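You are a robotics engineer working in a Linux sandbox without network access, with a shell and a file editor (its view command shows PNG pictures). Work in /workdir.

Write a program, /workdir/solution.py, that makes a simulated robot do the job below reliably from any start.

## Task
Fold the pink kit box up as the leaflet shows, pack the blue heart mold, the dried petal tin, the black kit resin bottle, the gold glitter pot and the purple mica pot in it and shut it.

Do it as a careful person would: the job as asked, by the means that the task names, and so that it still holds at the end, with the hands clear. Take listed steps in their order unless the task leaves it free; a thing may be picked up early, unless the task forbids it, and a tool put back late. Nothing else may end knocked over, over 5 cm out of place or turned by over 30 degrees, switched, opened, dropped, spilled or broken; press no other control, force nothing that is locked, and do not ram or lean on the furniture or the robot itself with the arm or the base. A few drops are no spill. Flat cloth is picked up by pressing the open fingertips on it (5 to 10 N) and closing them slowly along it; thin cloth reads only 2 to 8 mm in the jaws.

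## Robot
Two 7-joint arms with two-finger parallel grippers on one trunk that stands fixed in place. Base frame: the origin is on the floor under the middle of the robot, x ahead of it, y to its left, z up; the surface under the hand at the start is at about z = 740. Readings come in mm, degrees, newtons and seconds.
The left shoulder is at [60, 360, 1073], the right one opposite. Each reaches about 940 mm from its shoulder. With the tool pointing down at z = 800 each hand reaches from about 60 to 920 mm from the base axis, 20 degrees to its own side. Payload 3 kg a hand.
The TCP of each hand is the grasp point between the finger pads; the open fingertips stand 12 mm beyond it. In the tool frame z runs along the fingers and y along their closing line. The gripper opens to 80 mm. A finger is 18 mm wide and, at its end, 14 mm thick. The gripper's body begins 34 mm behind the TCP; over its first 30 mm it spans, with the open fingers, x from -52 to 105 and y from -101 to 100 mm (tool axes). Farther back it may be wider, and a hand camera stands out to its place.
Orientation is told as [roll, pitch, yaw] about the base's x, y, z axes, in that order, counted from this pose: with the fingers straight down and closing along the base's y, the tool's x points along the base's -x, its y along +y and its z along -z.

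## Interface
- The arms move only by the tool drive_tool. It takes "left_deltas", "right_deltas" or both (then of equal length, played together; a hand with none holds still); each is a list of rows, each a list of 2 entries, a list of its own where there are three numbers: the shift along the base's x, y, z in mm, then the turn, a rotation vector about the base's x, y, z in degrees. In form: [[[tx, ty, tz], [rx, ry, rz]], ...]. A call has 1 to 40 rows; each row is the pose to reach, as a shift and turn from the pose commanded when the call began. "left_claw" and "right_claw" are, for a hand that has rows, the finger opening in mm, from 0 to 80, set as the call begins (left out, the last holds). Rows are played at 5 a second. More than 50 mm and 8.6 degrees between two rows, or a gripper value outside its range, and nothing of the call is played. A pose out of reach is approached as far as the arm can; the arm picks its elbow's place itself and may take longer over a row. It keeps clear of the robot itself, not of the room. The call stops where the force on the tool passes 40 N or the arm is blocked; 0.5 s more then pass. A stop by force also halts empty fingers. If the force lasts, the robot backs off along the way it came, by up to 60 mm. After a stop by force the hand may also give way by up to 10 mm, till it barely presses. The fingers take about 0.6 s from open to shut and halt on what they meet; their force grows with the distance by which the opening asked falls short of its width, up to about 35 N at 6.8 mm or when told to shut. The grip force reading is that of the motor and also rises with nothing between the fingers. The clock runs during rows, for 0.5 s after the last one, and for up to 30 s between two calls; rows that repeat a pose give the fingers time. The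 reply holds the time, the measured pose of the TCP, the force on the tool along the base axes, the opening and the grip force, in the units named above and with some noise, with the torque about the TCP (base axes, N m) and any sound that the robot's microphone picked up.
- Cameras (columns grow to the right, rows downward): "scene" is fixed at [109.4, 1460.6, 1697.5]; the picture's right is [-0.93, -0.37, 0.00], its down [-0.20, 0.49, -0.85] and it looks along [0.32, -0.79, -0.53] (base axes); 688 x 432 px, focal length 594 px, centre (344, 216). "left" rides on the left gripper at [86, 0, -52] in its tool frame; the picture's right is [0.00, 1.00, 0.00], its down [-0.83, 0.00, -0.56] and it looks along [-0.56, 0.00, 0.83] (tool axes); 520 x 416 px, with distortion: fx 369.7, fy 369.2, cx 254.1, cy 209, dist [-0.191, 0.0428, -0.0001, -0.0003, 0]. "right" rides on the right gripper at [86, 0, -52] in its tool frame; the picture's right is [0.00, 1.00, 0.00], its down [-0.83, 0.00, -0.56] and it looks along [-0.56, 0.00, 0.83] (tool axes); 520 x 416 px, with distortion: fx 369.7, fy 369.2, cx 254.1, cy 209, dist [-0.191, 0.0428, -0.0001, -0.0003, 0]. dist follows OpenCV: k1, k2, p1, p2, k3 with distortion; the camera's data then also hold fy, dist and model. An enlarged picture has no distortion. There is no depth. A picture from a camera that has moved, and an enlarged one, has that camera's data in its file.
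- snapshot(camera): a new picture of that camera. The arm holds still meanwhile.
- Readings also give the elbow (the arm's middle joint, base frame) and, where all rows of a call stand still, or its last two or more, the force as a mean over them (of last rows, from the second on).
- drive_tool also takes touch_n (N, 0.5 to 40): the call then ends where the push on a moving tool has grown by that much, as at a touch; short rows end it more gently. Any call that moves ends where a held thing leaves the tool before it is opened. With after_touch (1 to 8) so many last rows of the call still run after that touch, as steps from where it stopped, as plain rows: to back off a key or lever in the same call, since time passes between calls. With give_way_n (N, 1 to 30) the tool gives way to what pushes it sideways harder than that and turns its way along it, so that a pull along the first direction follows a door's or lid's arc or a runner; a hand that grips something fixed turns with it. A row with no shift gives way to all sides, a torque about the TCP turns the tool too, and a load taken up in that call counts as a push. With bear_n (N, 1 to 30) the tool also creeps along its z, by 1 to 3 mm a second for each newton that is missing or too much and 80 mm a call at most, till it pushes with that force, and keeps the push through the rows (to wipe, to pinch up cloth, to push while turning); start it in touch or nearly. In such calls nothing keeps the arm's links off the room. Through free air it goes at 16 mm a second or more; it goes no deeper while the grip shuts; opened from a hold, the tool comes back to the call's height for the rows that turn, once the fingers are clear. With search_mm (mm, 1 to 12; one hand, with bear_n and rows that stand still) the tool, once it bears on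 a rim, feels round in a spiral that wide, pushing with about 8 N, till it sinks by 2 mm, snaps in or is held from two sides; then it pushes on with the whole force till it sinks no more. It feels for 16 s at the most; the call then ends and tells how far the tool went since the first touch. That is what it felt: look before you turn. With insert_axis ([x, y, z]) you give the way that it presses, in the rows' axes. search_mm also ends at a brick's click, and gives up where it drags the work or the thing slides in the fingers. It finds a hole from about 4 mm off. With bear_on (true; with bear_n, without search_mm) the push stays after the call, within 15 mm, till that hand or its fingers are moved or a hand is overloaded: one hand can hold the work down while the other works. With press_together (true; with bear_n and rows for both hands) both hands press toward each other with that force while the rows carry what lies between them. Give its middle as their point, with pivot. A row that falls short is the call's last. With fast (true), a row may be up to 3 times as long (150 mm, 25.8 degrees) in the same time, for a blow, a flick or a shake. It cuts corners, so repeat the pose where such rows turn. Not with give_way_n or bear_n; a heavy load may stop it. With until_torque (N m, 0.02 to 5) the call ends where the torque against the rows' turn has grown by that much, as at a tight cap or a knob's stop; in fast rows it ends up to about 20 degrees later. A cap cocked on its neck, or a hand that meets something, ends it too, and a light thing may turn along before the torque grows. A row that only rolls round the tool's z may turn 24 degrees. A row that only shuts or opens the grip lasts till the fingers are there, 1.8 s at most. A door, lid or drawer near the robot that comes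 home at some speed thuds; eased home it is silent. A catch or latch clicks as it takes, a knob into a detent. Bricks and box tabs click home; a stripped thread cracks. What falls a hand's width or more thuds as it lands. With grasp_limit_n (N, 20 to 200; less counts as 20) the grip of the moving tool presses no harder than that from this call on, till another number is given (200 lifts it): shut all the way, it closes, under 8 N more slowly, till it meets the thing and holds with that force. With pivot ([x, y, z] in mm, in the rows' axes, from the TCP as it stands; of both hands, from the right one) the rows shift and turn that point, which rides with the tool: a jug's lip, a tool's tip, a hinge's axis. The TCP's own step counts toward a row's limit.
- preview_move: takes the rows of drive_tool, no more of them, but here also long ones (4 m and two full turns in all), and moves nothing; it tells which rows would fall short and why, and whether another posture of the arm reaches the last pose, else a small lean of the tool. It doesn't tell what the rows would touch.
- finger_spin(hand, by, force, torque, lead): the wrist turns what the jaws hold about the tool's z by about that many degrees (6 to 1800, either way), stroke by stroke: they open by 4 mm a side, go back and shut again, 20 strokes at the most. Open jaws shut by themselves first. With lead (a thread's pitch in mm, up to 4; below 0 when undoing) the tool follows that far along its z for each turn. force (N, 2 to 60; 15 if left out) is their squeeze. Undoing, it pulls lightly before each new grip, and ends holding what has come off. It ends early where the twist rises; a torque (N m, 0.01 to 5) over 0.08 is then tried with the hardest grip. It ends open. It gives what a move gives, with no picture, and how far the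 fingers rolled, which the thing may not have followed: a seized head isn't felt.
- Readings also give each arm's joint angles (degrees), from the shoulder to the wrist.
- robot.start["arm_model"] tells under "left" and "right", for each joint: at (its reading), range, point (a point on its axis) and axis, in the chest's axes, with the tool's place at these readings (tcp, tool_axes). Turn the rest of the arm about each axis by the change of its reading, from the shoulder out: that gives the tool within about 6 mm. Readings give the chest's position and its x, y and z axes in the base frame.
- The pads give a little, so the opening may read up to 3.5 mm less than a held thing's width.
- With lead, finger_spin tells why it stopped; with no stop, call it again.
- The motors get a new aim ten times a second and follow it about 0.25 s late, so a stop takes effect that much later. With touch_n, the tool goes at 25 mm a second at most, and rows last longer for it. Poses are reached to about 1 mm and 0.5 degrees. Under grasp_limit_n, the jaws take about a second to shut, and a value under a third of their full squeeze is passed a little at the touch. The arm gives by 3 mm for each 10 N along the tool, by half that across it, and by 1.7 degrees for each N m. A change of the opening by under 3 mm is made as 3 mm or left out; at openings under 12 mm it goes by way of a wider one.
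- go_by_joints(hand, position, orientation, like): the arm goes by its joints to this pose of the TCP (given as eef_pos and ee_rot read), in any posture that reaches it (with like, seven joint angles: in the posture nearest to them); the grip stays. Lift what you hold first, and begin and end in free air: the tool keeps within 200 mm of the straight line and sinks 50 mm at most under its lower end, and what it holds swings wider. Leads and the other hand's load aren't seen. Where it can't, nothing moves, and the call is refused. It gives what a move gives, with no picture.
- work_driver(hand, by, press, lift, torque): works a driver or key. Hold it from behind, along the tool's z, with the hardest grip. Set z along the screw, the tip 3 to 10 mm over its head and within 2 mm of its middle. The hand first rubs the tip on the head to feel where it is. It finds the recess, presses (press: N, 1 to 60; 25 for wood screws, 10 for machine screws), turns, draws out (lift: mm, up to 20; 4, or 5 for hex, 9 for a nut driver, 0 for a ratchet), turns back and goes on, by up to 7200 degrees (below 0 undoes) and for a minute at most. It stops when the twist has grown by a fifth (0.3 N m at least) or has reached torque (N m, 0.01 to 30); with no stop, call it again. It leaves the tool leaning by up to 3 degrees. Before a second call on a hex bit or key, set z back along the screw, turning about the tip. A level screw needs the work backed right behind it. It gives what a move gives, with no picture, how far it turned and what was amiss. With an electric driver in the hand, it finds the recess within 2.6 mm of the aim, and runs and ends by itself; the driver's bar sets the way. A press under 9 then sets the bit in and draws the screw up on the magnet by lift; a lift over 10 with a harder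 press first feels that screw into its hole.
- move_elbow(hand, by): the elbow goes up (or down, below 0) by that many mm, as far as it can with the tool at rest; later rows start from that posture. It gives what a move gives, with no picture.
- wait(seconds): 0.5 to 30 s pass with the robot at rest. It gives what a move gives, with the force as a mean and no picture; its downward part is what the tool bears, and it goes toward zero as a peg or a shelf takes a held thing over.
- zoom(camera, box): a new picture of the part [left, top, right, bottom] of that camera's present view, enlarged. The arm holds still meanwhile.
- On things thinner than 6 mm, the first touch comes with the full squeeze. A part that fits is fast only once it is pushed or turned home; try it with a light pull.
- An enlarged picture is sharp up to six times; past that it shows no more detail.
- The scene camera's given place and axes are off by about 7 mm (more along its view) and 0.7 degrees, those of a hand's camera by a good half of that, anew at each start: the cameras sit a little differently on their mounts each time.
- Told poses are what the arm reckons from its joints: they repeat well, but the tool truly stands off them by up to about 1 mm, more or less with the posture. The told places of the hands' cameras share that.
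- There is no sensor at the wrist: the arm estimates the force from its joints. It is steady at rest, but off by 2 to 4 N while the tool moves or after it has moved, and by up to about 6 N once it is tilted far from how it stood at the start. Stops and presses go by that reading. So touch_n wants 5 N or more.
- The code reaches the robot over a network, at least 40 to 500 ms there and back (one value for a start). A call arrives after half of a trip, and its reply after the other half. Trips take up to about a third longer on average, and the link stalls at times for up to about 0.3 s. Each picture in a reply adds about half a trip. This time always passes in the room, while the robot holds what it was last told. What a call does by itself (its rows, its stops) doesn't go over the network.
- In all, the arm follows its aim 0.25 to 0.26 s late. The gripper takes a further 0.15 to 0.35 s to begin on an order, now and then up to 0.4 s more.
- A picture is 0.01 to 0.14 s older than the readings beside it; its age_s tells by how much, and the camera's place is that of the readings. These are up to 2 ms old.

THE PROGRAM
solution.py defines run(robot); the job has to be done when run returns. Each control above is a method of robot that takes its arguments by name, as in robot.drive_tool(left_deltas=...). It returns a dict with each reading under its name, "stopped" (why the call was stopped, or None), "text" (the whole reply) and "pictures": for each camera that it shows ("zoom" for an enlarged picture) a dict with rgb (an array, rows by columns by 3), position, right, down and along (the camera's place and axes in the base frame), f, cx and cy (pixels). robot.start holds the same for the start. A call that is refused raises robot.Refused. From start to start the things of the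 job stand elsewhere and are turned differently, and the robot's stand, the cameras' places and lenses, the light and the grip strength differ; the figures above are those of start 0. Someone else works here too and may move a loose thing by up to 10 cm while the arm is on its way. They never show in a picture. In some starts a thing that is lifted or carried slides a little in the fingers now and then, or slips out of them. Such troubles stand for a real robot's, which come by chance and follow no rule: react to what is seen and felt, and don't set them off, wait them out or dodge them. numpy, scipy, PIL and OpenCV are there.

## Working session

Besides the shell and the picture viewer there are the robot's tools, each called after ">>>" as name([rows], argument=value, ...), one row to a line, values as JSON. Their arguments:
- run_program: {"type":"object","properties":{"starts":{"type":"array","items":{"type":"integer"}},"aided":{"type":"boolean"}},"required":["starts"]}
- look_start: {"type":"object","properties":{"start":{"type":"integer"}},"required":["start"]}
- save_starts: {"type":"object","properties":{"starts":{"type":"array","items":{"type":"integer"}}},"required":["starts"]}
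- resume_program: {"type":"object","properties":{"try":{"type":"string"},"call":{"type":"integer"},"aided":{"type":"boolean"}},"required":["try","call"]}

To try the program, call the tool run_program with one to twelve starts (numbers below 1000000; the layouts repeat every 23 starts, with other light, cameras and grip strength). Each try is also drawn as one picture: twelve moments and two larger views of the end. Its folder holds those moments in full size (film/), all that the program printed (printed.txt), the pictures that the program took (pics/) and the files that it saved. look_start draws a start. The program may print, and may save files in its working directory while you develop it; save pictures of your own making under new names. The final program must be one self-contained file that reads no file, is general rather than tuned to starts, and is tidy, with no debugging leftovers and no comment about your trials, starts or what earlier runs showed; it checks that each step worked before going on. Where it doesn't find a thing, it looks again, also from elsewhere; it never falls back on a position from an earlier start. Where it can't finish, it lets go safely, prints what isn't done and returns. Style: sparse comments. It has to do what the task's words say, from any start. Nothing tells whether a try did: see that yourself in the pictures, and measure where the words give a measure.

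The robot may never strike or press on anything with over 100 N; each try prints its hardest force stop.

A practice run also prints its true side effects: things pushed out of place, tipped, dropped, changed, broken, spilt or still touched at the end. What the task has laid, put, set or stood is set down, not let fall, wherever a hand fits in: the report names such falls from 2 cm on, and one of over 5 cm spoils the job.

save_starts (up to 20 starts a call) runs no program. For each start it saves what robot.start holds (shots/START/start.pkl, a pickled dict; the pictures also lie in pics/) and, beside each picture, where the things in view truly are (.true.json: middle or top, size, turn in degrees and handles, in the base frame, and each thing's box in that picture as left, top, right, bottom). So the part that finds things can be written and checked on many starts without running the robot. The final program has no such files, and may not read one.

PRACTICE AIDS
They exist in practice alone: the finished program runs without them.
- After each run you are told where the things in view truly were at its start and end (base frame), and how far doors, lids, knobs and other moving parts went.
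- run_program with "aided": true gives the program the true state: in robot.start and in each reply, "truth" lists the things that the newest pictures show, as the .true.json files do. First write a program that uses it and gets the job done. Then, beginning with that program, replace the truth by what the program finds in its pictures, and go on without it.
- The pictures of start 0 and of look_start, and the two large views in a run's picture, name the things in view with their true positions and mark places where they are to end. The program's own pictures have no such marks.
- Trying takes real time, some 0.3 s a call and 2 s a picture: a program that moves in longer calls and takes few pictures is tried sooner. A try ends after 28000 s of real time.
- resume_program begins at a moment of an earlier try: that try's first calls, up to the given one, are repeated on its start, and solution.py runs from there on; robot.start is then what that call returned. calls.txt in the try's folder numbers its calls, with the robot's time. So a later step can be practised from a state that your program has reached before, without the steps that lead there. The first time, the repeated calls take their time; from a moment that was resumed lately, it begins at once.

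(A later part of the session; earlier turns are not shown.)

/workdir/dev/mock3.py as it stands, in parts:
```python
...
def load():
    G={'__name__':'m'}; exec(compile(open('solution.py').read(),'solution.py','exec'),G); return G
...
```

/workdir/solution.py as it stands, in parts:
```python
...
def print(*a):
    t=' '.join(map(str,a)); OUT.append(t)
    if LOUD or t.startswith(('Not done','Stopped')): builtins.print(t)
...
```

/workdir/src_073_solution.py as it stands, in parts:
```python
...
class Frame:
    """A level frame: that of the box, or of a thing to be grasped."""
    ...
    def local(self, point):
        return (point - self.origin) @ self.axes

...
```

>>> run_program(starts=[162,139,157,146], aided=true)

```text
start 162: the program ran to its end; ended at 127 s after 56 calls; force stops 1, the hardest at 40 N; side effects: none; picture: runs/076_start162/film.png
truly, at the start (base frame, mm): pink kit box middle [666.0, 219.0, 741.0], turned -22.0 degrees; blue heart mold middle [776.0, -189.0, 757.0], turned -96.0 degrees; pink kit box inside top [667.0, 221.0, 743.0], turned -22.0 degrees; dried petal tin middle [646.0, -187.0, 757.0], turned -88.0 degrees; black kit resin bottle middle [772.0, -104.0, 758.0], turned -87.0 degrees; gold glitter pot middle [682.0, -102.0, 759.0], turned -81.0 degrees; purple mica pot middle [597.0, -107.0, 759.0], turned -99.0 degrees; pink kit box left side middle [557.0, 264.0, 741.0], turned to 0.0 degrees (shut 90.0, open 0.0); pink kit box back wall middle [709.0, 324.0, 741.0], turned to -0.0 degrees (shut 90.0, open 0.0); pink kit box left back ear middle [600.0, 368.0, 741.0], turned to 0.0 degrees (shut 90.0, open 0.0); pink kit box front wall middle [623.0, 114.0, 741.0], turned to -0.0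 degrees (shut 90.0, open 0.0); pink kit box right side middle [776.0, 174.0, 741.0], turned to 0.0 degrees (shut 90.0, open 0.0); pink kit box left front ear middle [514.0, 160.0, 741.0], turned to -0.0 degrees (shut 90.0, open 0.0); pink kit box wall top middle [612.0, 87.0, 741.0], turned to -0.0 degrees (shut 90.0, open 0.0); pink kit box right back ear middle [818.0, 279.0, 741.0], turned to 0.0 degrees (shut 90.0, open 0.0); pink kit box inner wall middle [601.0, 59.0, 741.0], turned to -0.0 degrees (shut 90.0, open 0.0)
truly, at the end (base frame, mm): pink kit box middle [592.0, 218.0, 741.0], turned -5.0 degrees; blue heart mold middle [776.0, -189.0, 757.0], turned -96.0 degrees; pink kit box inside top [592.0, 219.0, 743.0], turned -5.0 degrees; dried petal tin middle [646.0, -187.0, 757.0], turned -88.0 degrees; black kit resin bottle middle [772.0, -104.0, 758.0], turned -87.0 degrees; gold glitter pot middle [682.0, -102.0, 759.0], turned -81.0 degrees; purple mica pot middle [597.0, -107.0, 759.0], turned -99.0 degrees; pink kit box left front ear middle [471.0, 122.0, 767.0], turned to -38.8 degrees (shut 90.0, open 0.0); pink kit box lid middle [612.0, 438.0, 741.0], turned to -0.0 degrees (shut 90.0, open 0.0); pink kit box wall top middle [578.0, 75.0, 742.0], turned to -0.0 degrees (shut 90.0, open 0.0); pink kit box inner wall middle [575.0, 46.0, 742.0], turned to -0.0 degrees (shut 90.0, open 0.0); pink kit box front wall middle [581.0, 105.0, 742.0], turned to 0.2 degrees (shut 90.0, open 0.0); pink kit box back wall middle [602.0, 330.0, 741.0], turned to -0.0 degrees (shut 90.0, open 0.0); pink kit box right back ear middle [711.0, 314.0, 767.0], turned to -34.6 degrees (shut 90.0, open 0.0); pink kit box left back ear middle [491.0, 334.0, 767.0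], turned to -38.8 degrees (shut 90.0, open 0.0); pink kit box right lid wing middle [720.0, 431.0, 742.0], turned to 0.1 degrees (shut 90.0, open 0.0)
truly, parts that move: pink kit box left side turns from 90 (shut) to 0 (open) degrees: 0 at the start, 0 to 160.2 on the way, 88.2 at the end; pink kit box back wall turns from 90 (shut) to 0 (open) degrees: -0 at the start, -0.3 to 0.1 on the way, -0 at the end; pink kit box left back ear turns from 90 (shut) to 0 (open) degrees: 0 at the start, -75.6 to 0 on the way, -38.8 at the end; pink kit box front wall turns from 90 (shut) to 0 (open) degrees: -0 at the start, -0 to 0.6 on the way, 0.2 at the end; pink kit box right side turns from 90 (shut) to 0 (open) degrees: 0 at the start, 0 to 158.5 on the way, 87 at the end; pink kit box left front ear turns from 90 (shut) to 0 (open) degrees: -0 at the start, -75.7 to -0 on the way, -38.8 at the end; pink kit box wall top turns from 90 (shut) to 0 (open) degrees: -0 at the start, -0 to -0 on the way, -0 at the end; pink kit box right back ear turns from 90 (shut) to 0 (open) degrees: 0 at the start, -70 to 0.1 on the way, -34.6 at the end
Stopped while raising a side wall: stopped in row 6 (right hand): the force on the tool passed its limit at 40 N (the readings are from after the stop); the commanded pose is now the measured one
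   #15 !! crease:876<raise_side:894 stopped in row 6 (right hand): the force on 
Stopped while raising a side wall: stopped in row 6 (right hand): the force on t
#19 t28 wall box 674,219,-22.4 err 1.9,0.3,0.6 q0.89 j3 8 12 cpu3
#33 t69 wall LS=88 LF=-38 LB=-38 box 678,218,-24.1 err 1.5,0.4,0.0 q0.87 j3 10 1
#42 t89 box box 596,216,-7.7 err 1.5,0.8,0.2 q0.92 j3 22 14 cpu0
#56 t126 wall RS=86 RF=-36 RB=-36 box 593,219,-5.2 err 1.3,0.8,-0.2 q0.95 j3 24

start 139: the program ran to its end; ended at 120 s after 46 calls; force stops 0; side effects: none; picture: runs/076_start139/film.png
truly, at the start (base frame, mm): pink kit box middle [666.0, 219.0, 741.0], turned -22.0 degrees; blue heart mold middle [776.0, -189.0, 757.0], turned -96.0 degrees; pink kit box inside top [667.0, 221.0, 743.0], turned -22.0 degrees; dried petal tin middle [646.0, -187.0, 757.0], turned -88.0 degrees; black kit resin bottle middle [772.0, -104.0, 758.0], turned -87.0 degrees; gold glitter pot middle [682.0, -102.0, 759.0], turned -81.0 degrees; purple mica pot middle [597.0, -107.0, 759.0], turned -99.0 degrees; pink kit box front wall middle [623.0, 114.0, 741.0], turned to -0.0 degrees (shut 90.0, open 0.0); pink kit box left side middle [557.0, 264.0, 741.0], turned to 0.0 degrees (shut 90.0, open 0.0); pink kit box left front ear middle [514.0, 160.0, 741.0], turned to -0.0 degrees (shut 90.0, open 0.0); pink kit box wall top middle [612.0, 87.0, 741.0], turned to -0.0 degrees (shut 90.0, open 0.0); pink kit box inner wall middle [601.0, 59.0, 741.0], turned to -0.0 degrees (shut 90.0, open 0.0); pink kit box back wall middle [709.0, 324.0, 741.0], turned to -0.0 degrees (shut 90.0, open 0.0); kit goods board middle [687.0, -145.0, 744.0], turned -91.0 degrees; pink kit box right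 side middle [776.0, 174.0, 741.0], turned to 0.0 degrees (shut 90.0, open 0.0); pink kit box left back ear middle [600.0, 368.0, 741.0], turned to 0.0 degrees (shut 90.0, open 0.0)
truly, at the end (base frame, mm): pink kit box middle [591.0, 217.0, 742.0], turned -5.0 degrees; blue heart mold middle [776.0, -189.0, 757.0], turned -96.0 degrees; pink kit box inside top [591.0, 219.0, 743.0], turned -5.0 degrees; dried petal tin middle [646.0, -187.0, 757.0], turned -88.0 degrees; black kit resin bottle middle [772.0, -104.0, 758.0], turned -87.0 degrees; gold glitter pot middle [682.0, -102.0, 759.0], turned -81.0 degrees; purple mica pot middle [597.0, -107.0, 759.0], turned -99.0 degrees; pink kit box left front ear middle [471.0, 121.0, 768.0], turned to -38.8 degrees (shut 90.0, open 0.0); pink kit box lid middle [610.0, 437.0, 741.0], turned to 0.0 degrees (shut 90.0, open 0.0); pink kit box wall top middle [578.0, 74.0, 742.0], turned to -0.0 degrees (shut 90.0, open 0.0); pink kit box inner wall middle [575.0, 45.0, 742.0], turned to -0.0 degrees (shut 90.0, open 0.0); pink kit box front wall middle [581.0, 104.0, 742.0], turned to 0.2 degrees (shut 90.0, open 0.0); pink kit box back wall middle [601.0, 330.0, 742.0], turned to -0.0 degrees (shut 90.0, open 0.0); pink kit box right back ear middle [709.0, 314.0, 767.0], turned to -36.0 degrees (shut 90.0, open 0.0); pink kit box left back ear middle [490.0, 332.0, 768.0], turned to -38.8 degrees (shut 90.0, open 0.0); pink kit box right lid wing middle [718.0, 431.0, 742.0], turned to 0.0 degrees (shut 90.0, open 0.0)
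truly, parts that move: pink kit box front wall turns from 90 (shut) to 0 (open) degrees: -0 at the start, -0 to 1.3 on the way, 0.2 at the end; pink kit box left side turns from 90 (shut) to 0 (open) degrees: 0 at the start, 0 to 159.9 on the way, 88.7 at the end; pink kit box left front ear turns from 90 (shut) to 0 (open) degrees: -0 at the start, -75 to -0 on the way, -38.8 at the end; pink kit box wall top turns from 90 (shut) to 0 (open) degrees: -0 at the start, -0 to -0 on the way, -0 at the end; pink kit box inner wall turns from 90 (shut) to 0 (open) degrees: -0 at the start, -0 to -0 on the way, -0 at the end; pink kit box back wall turns from 90 (shut) to 0 (open) degrees: -0 at the start, -1 to 0.2 on the way, -0 at the end; pink kit box right side turns from 90 (shut) to 0 (open) degrees: 0 at the start, 0 to 158.9 on the way, 87.9 at the end; pink kit box left back ear turns from 90 (shut) to 0 (open) degrees: 0 at the start, -74.9 to 0 on the way, -38.8 at the end
#23 t54 wall LS=89 LF=-38 LB=-38 box 672,219,-23.4 err 0.2,0.5,0.3 q0.90 j3 6 10
#32 t75 box box 595,215,-7.8 err 0.1,0.5,0.2 q0.92 j3 14 13 cpu3
#46 t119 wall RS=87 RF=-36 RB=-35 box 591,217,-4.8 err 0.4,0.2,0.2 q0.95 j3 18 1

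start 157: the program ran to its end; ended at 124 s after 46 calls; force stops 0; side effects: none; picture: runs/076_start157/film.png
truly, at the start (base frame, mm): pink kit box middle [628.0, 176.0, 741.0], turned 35.0 degrees; blue heart mold middle [774.0, -175.0, 757.0], turned -82.0 degrees; pink kit box inside top [628.0, 178.0, 743.0], turned 35.0 degrees; dried petal tin middle [647.0, -203.0, 757.0], turned -74.0 degrees; black kit resin bottle middle [750.0, -93.0, 758.0], turned -73.0 degrees; gold glitter pot middle [662.0, -113.0, 759.0], turned -67.0 degrees; purple mica pot middle [581.0, -137.0, 759.0], turned -85.0 degrees; pink kit box left back ear middle [467.0, 202.0, 741.0], turned to 0.0 degrees (shut 90.0, open 0.0); pink kit box back wall middle [564.0, 270.0, 741.0], turned to -0.0 degrees (shut 90.0, open 0.0); kit goods board middle [676.0, -153.0, 744.0], turned -77.0 degrees; pink kit box left lid wing middle [412.0, 300.0, 741.0], turned to 0.0 degrees (shut 90.0, open 0.0); pink kit box lid middle [503.0, 358.0, 741.0], turned to 0.0 degrees (shut 90.0, open 0.0); pink kit box left side middle [531.0, 109.0, 741.0], turned to 0.0 degrees (shut 90.0, open 0.0); pink kit box right back ear middle [662.0, 336.0, 741.0], turned to 0.0 degrees (shut 90.0, open 0.0); pink kit box right lid wing middle [589.0, 423.0, 741.0], turned to 0.0 degrees (shut 90.0, open 0.0); pink kit box lid flap middle [444.0, 444.0, 741.0], turned to 0.0 degrees (shut 90.0, open 0.0)
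truly, at the end (base frame, mm): pink kit box middle [591.0, 216.0, 741.0], turned -5.0 degrees; blue heart mold middle [774.0, -175.0, 757.0], turned -82.0 degrees; pink kit box inside top [591.0, 218.0, 743.0], turned -5.0 degrees; black kit resin bottle middle [750.0, -93.0, 758.0], turned -73.0 degrees; gold glitter pot middle [662.0, -113.0, 759.0], turned -67.0 degrees; purple mica pot middle [581.0, -137.0, 759.0], turned -85.0 degrees; pink kit box left front ear middle [471.0, 120.0, 767.0], turned to -36.5 degrees (shut 90.0, open 0.0); pink kit box lid middle [611.0, 436.0, 742.0], turned to -0.0 degrees (shut 90.0, open 0.0); pink kit box wall top middle [577.0, 73.0, 742.0], turned to -0.0 degrees (shut 90.0, open 0.0); pink kit box inner wall middle [575.0, 44.0, 742.0], turned to -0.0 degrees (shut 90.0, open 0.0); pink kit box back wall middle [601.0, 329.0, 742.0], turned to 0.0 degrees (shut 90.0, open 0.0); pink kit box front wall middle [580.0, 103.0, 742.0], turned to 0.2 degrees (shut 90.0, open 0.0); pink kit box right back ear middle [710.0, 312.0, 767.0], turned to -36.4 degrees (shut 90.0, open 0.0); pink kit box left back ear middle [491.0, 332.0, 767.0], turned to -36.5 degrees (shut 90.0, open 0.0); pink kit box right lid wing middle [719.0, 430.0, 742.0], turned to 0.0 degrees (shut 90.0, open 0.0); pink kit box left side middle [499.0, 224.0, 768.0], turned to 87.9 degrees (shut 90.0, open 0.0)
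truly, parts that move: pink kit box left back ear turns from 90 (shut) to 0 (open) degrees: 0 at the start, -73.3 to 0.2 on the way, -36.5 at the end; pink kit box back wall turns from 90 (shut) to 0 (open) degrees: -0 at the start, -0.7 to 0.1 on the way, 0 at the end; pink kit box left lid wing turns from 90 (shut) to 0 (open) degrees: 0 at the start, 0 to 0 on the way, 0 at the end; pink kit box lid turns from 90 (shut) to 0 (open) degrees: 0 at the start, -0.1 to 0.1 on the way, -0 at the end; pink kit box left side turns from 90 (shut) to 0 (open) degrees: 0 at the start, 0 to 159.6 on the way, 87.9 at the end; pink kit box right back ear turns from 90 (shut) to 0 (open) degrees: 0 at the start, -72.3 to 1 on the way, -36.4 at the end; pink kit box right lid wing turns from 90 (shut) to 0 (open) degrees: 0 at the start, 0 to 0 on the way, 0 at the end; pink kit box lid flap turns from 90 (shut) to 0 (open) degrees: 0 at the start, 0 to 0 on the way, 0 at the end
#23 t55 wall LS=89 LF=-35 LB=-36 box 634,180,37.1 err 0.3,1.2,-0.1 q0.93 j3 2 13
#32 t79 box box 595,214,-7.9 err 0.1,0.8,0.2 q0.91 j3 2 7 cpu5
#46 t123 wall RS=89 RF=-36 RB=-35 box 591,217,-5.2 err 0.1,0.8,-0.2 q0.95 j3 5 6

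start 146: the program ran to its end; ended at 123 s after 46 calls; force stops 0; side effects: none; picture: runs/076_start146/film.png
truly, at the start (base frame, mm): pink kit box middle [652.0, 160.0, 741.0], turned -31.0 degrees; blue heart mold middle [786.0, -189.0, 757.0], turned -89.0 degrees; pink kit box inside top [653.0, 162.0, 743.0], turned -31.0 degrees; dried petal tin middle [657.0, -202.0, 757.0], turned -81.0 degrees; black kit resin bottle middle [772.0, -105.0, 758.0], turned -80.0 degrees; gold glitter pot middle [682.0, -114.0, 759.0], turned -74.0 degrees; purple mica pot middle [599.0, -129.0, 759.0], turned -92.0 degrees; pink kit box left side middle [551.0, 222.0, 741.0], turned to 0.0 degrees (shut 90.0, open 0.0); pink kit box left back ear middle [610.0, 318.0, 741.0], turned to 0.0 degrees (shut 90.0, open 0.0); pink kit box left front ear middle [493.0, 126.0, 741.0], turned to -0.0 degrees (shut 90.0, open 0.0); pink kit box back wall middle [711.0, 257.0, 741.0], turned to -0.0 degrees (shut 90.0, open 0.0); pink kit box front wall middle [593.0, 64.0, 741.0], turned to -0.0 degrees (shut 90.0, open 0.0); kit goods board middle [692.0, -156.0, 744.0], turned -84.0 degrees; pink kit box wall top middle [578.0, 38.0, 741.0], turned to -0.0 degrees (shut 90.0, open 0.0); pink kit box inner wall middle [562.0, 13.0, 741.0], turned to -0.0 degrees (shut 90.0, open 0.0); pink kit box right side middle [753.0, 99.0, 741.0], turned to 0.0 degrees (shut 90.0, open 0.0)
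truly, at the end (base frame, mm): pink kit box middle [591.0, 218.0, 742.0], turned -5.0 degrees; blue heart mold middle [786.0, -189.0, 757.0], turned -89.0 degrees; pink kit box inside top [592.0, 220.0, 743.0], turned -5.0 degrees; black kit resin bottle middle [772.0, -105.0, 758.0], turned -80.0 degrees; gold glitter pot middle [682.0, -114.0, 759.0], turned -74.0 degrees; purple mica pot middle [599.0, -129.0, 759.0], turned -92.0 degrees; pink kit box left front ear middle [472.0, 122.0, 768.0], turned to -38.1 degrees (shut 90.0, open 0.0); pink kit box lid middle [611.0, 439.0, 741.0], turned to 0.0 degrees (shut 90.0, open 0.0); pink kit box wall top middle [579.0, 76.0, 742.0], turned to -0.0 degrees (shut 90.0, open 0.0); pink kit box inner wall middle [576.0, 47.0, 742.0], turned to -0.0 degrees (shut 90.0, open 0.0); pink kit box front wall middle [581.0, 106.0, 742.0], turned to 0.1 degrees (shut 90.0, open 0.0); pink kit box back wall middle [601.0, 331.0, 742.0], turned to -0.0 degrees (shut 90.0, open 0.0); pink kit box right back ear middle [710.0, 315.0, 768.0], turned to -36.9 degrees (shut 90.0, open 0.0); pink kit box left back ear middle [491.0, 334.0, 768.0], turned to -38.1 degrees (shut 90.0, open 0.0); pink kit box right lid wing middle [719.0, 433.0, 742.0], turned to 0.1 degrees (shut 90.0, open 0.0); pink kit box left side middle [500.0, 227.0, 768.0], turned to 88.7 degrees (shut 90.0, open 0.0)
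truly, parts that move: pink kit box left side turns from 90 (shut) to 0 (open) degrees: 0 at the start, 0 to 160.1 on the way, 88.7 at the end; pink kit box left back ear turns from 90 (shut) to 0 (open) degrees: 0 at the start, -75.2 to 0 on the way, -38.1 at the end; pink kit box left front ear turns from 90 (shut) to 0 (open) degrees: -0 at the start, -75.2 to -0 on the way, -38.1 at the end; pink kit box back wall turns from 90 (shut) to 0 (open) degrees: -0 at the start, -1.2 to 0.1 on the way, -0 at the end; pink kit box front wall turns from 90 (shut) to 0 (open) degrees: -0 at the start, -0 to 1.2 on the way, 0.1 at the end; pink kit box wall top turns from 90 (shut) to 0 (open) degrees: -0 at the start, -0 to -0 on the way, -0 at the end; pink kit box inner wall turns from 90 (shut) to 0 (open) degrees: -0 at the start, -0 to -0 on the way, -0 at the end; pink kit box right side turns from 90 (shut) to 0 (open) degrees: 0 at the start, 0 to 159.1 on the way, 88.4 at the end
#23 t56 wall LS=89 LF=-38 LB=-38 box 659,158,-33.6 err 0.6,-0.4,0.4 q0.90 j3 7 1
#32 t78 box box 596,215,-7.5 err 0.4,-0.3,0.3 q0.91 j3 14 12 cpu3
#46 t122 wall RS=88 RF=-37 RB=-37 box 592,218,-4.6 err 0.9,-0.3,0.5 q0.95 j3 17
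```

```bash
cd /workdir; cp src_073_solution.py solution.py; python3 - <<'E'
import pickle,numpy as np,sys
sys.path.insert(0,'.')
from solution import *
np.set_printoptions(suppress=True,precision=0)
T=pickle.load(open('runs/072_start139/trace.pkl','rb'))
B=Frame((603.5,87.5,740),-8.1)
for t in T:
    if 226<=t['call']<=233 or 254<=t['call']<=262:
        o=t['reply']
        tr={x['name']:x for x in o.get('truth') or []}
        g=[(n.split()[-2],B.local(np.array(tr[n]['centre'])),round(tr[n]['yaw']+8)) for n in ('gold glitter pot','dried petal tin') if n in tr]
        if 'right_eef_pos' in o: print(t['call'],t['where'][:14],B.local(np.array(o['right_eef_pos'])),round(o['right_ee_rot'][2]+8),o['right_width'],*g,(o['stopped'] or '')[:0])
E
```

```text
226 pick:1113<pack [  -9. -166.   78.] -41 79.9 ('glitter', array([ 104., -177.,   19.]), -73) ('petal', array([ -12., -163.,   17.]), -41) 
227 pick:1114<pack [  -9. -166.   20.] -41 79.9 ('glitter', array([ 104., -177.,   19.]), -73) ('petal', array([ -12., -163.,   17.]), -41) 
228 grip:168<pick: [  -9. -167.   20.] -41 61.6 ('glitter', array([ 106., -177.,   19.]), -73) ('petal', array([ -13., -163.,   17.]), -41) 
229 set_down:1127< [28. 39. 92.] 90 61.6 ('glitter', array([ 106., -177.,   19.]), -73) ('petal', array([29., 33., 89.]), 90) 
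230 set_down:1128< [28. 39. 20.] 90 61.6 ('glitter', array([ 106., -177.,   19.]), -73) ('petal', array([28., 34., 17.]), 90) 
231 grip:168<set_d [28. 39. 20.] 90 61.6 ('glitter', array([ 106., -177.,   19.]), -73) ('petal', array([28., 34., 17.]), 90) 
232 grip:168<set_d [28. 39. 20.] 90 69.5 ('glitter', array([ 106., -177.,   19.]), -73) ('petal', array([28., 34., 12.]), 90) 
233 lift:183<withd [ 28.  39. 124.] 90 69.5 ('glitter', array([ 106., -177.,   19.]), -73) ('petal', array([28., 34., 12.]), 90) 
254 pick:1113<pack [ 106. -177.   78.] 4 63.8 ('glitter', array([ 106., -177.,   19.]), -73) ('petal', array([28., 34., 12.]), 90) 
255 pick:1114<pack [ 107. -177.   27.] 4 63.8 ('glitter', array([ 106., -177.,   19.]), -73) ('petal', array([28., 34., 12.]), 90) 
256 grip:168<pick: [ 107. -177.   28.] 4 38.5 ('glitter', array([ 106., -177.,   19.]), -73) ('petal', array([28., 34., 12.]), 90) 
257 set_down:1127< [-35. -51.  92.] 90 38.5 ('glitter', array([-35., -53.,  83.]), 13) ('petal', array([28., 34., 12.]), 90) 
258 set_down:1128< [-36. -52.  23.] 90 38.5 ('glitter', array([-35., -53.,  14.]), 13) ('petal', array([28., 34., 12.]), 90) 
259 grip:168<set_d [-35. -52.  23.] 90 38.5 ('glitter', array([-35., -53.,  14.]), 13) ('petal', array([28., 34., 12.]), 90) 
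260 grip:168<set_d [-35. -52.  23.] 90 46.4 ('glitter', array([-35., -53.,  14.]), 13) ('petal', array([28., 34., 12.]), 90) 
261 lift:183<withd [-35. -52. 125.] 90 46.4 ('glitter', array([-35., -53.,  14.]), 13) ('petal', array([28., 34., 12.]), 90) 
262 withdraw:190<l [-36.   1. 199.] 0 79.4 ('glitter', array([-35., -53.,  14.]), 13) ('petal', array([28., 34., 12.]), 90) 
```

```bash
cd /workdir; cmp solution.py runs/074_start152/solution.py && echo identical; grep -n -i -E "truth|open\(|pickle|debug|trial|start [0-9]|dev only|TODO" solution.py; python3 -m pyflakes solution.py 2>&1 | head; awk 'length>125' solution.py | wc -l
```

```text
identical
python3.13: No module named pyflakes
1
```

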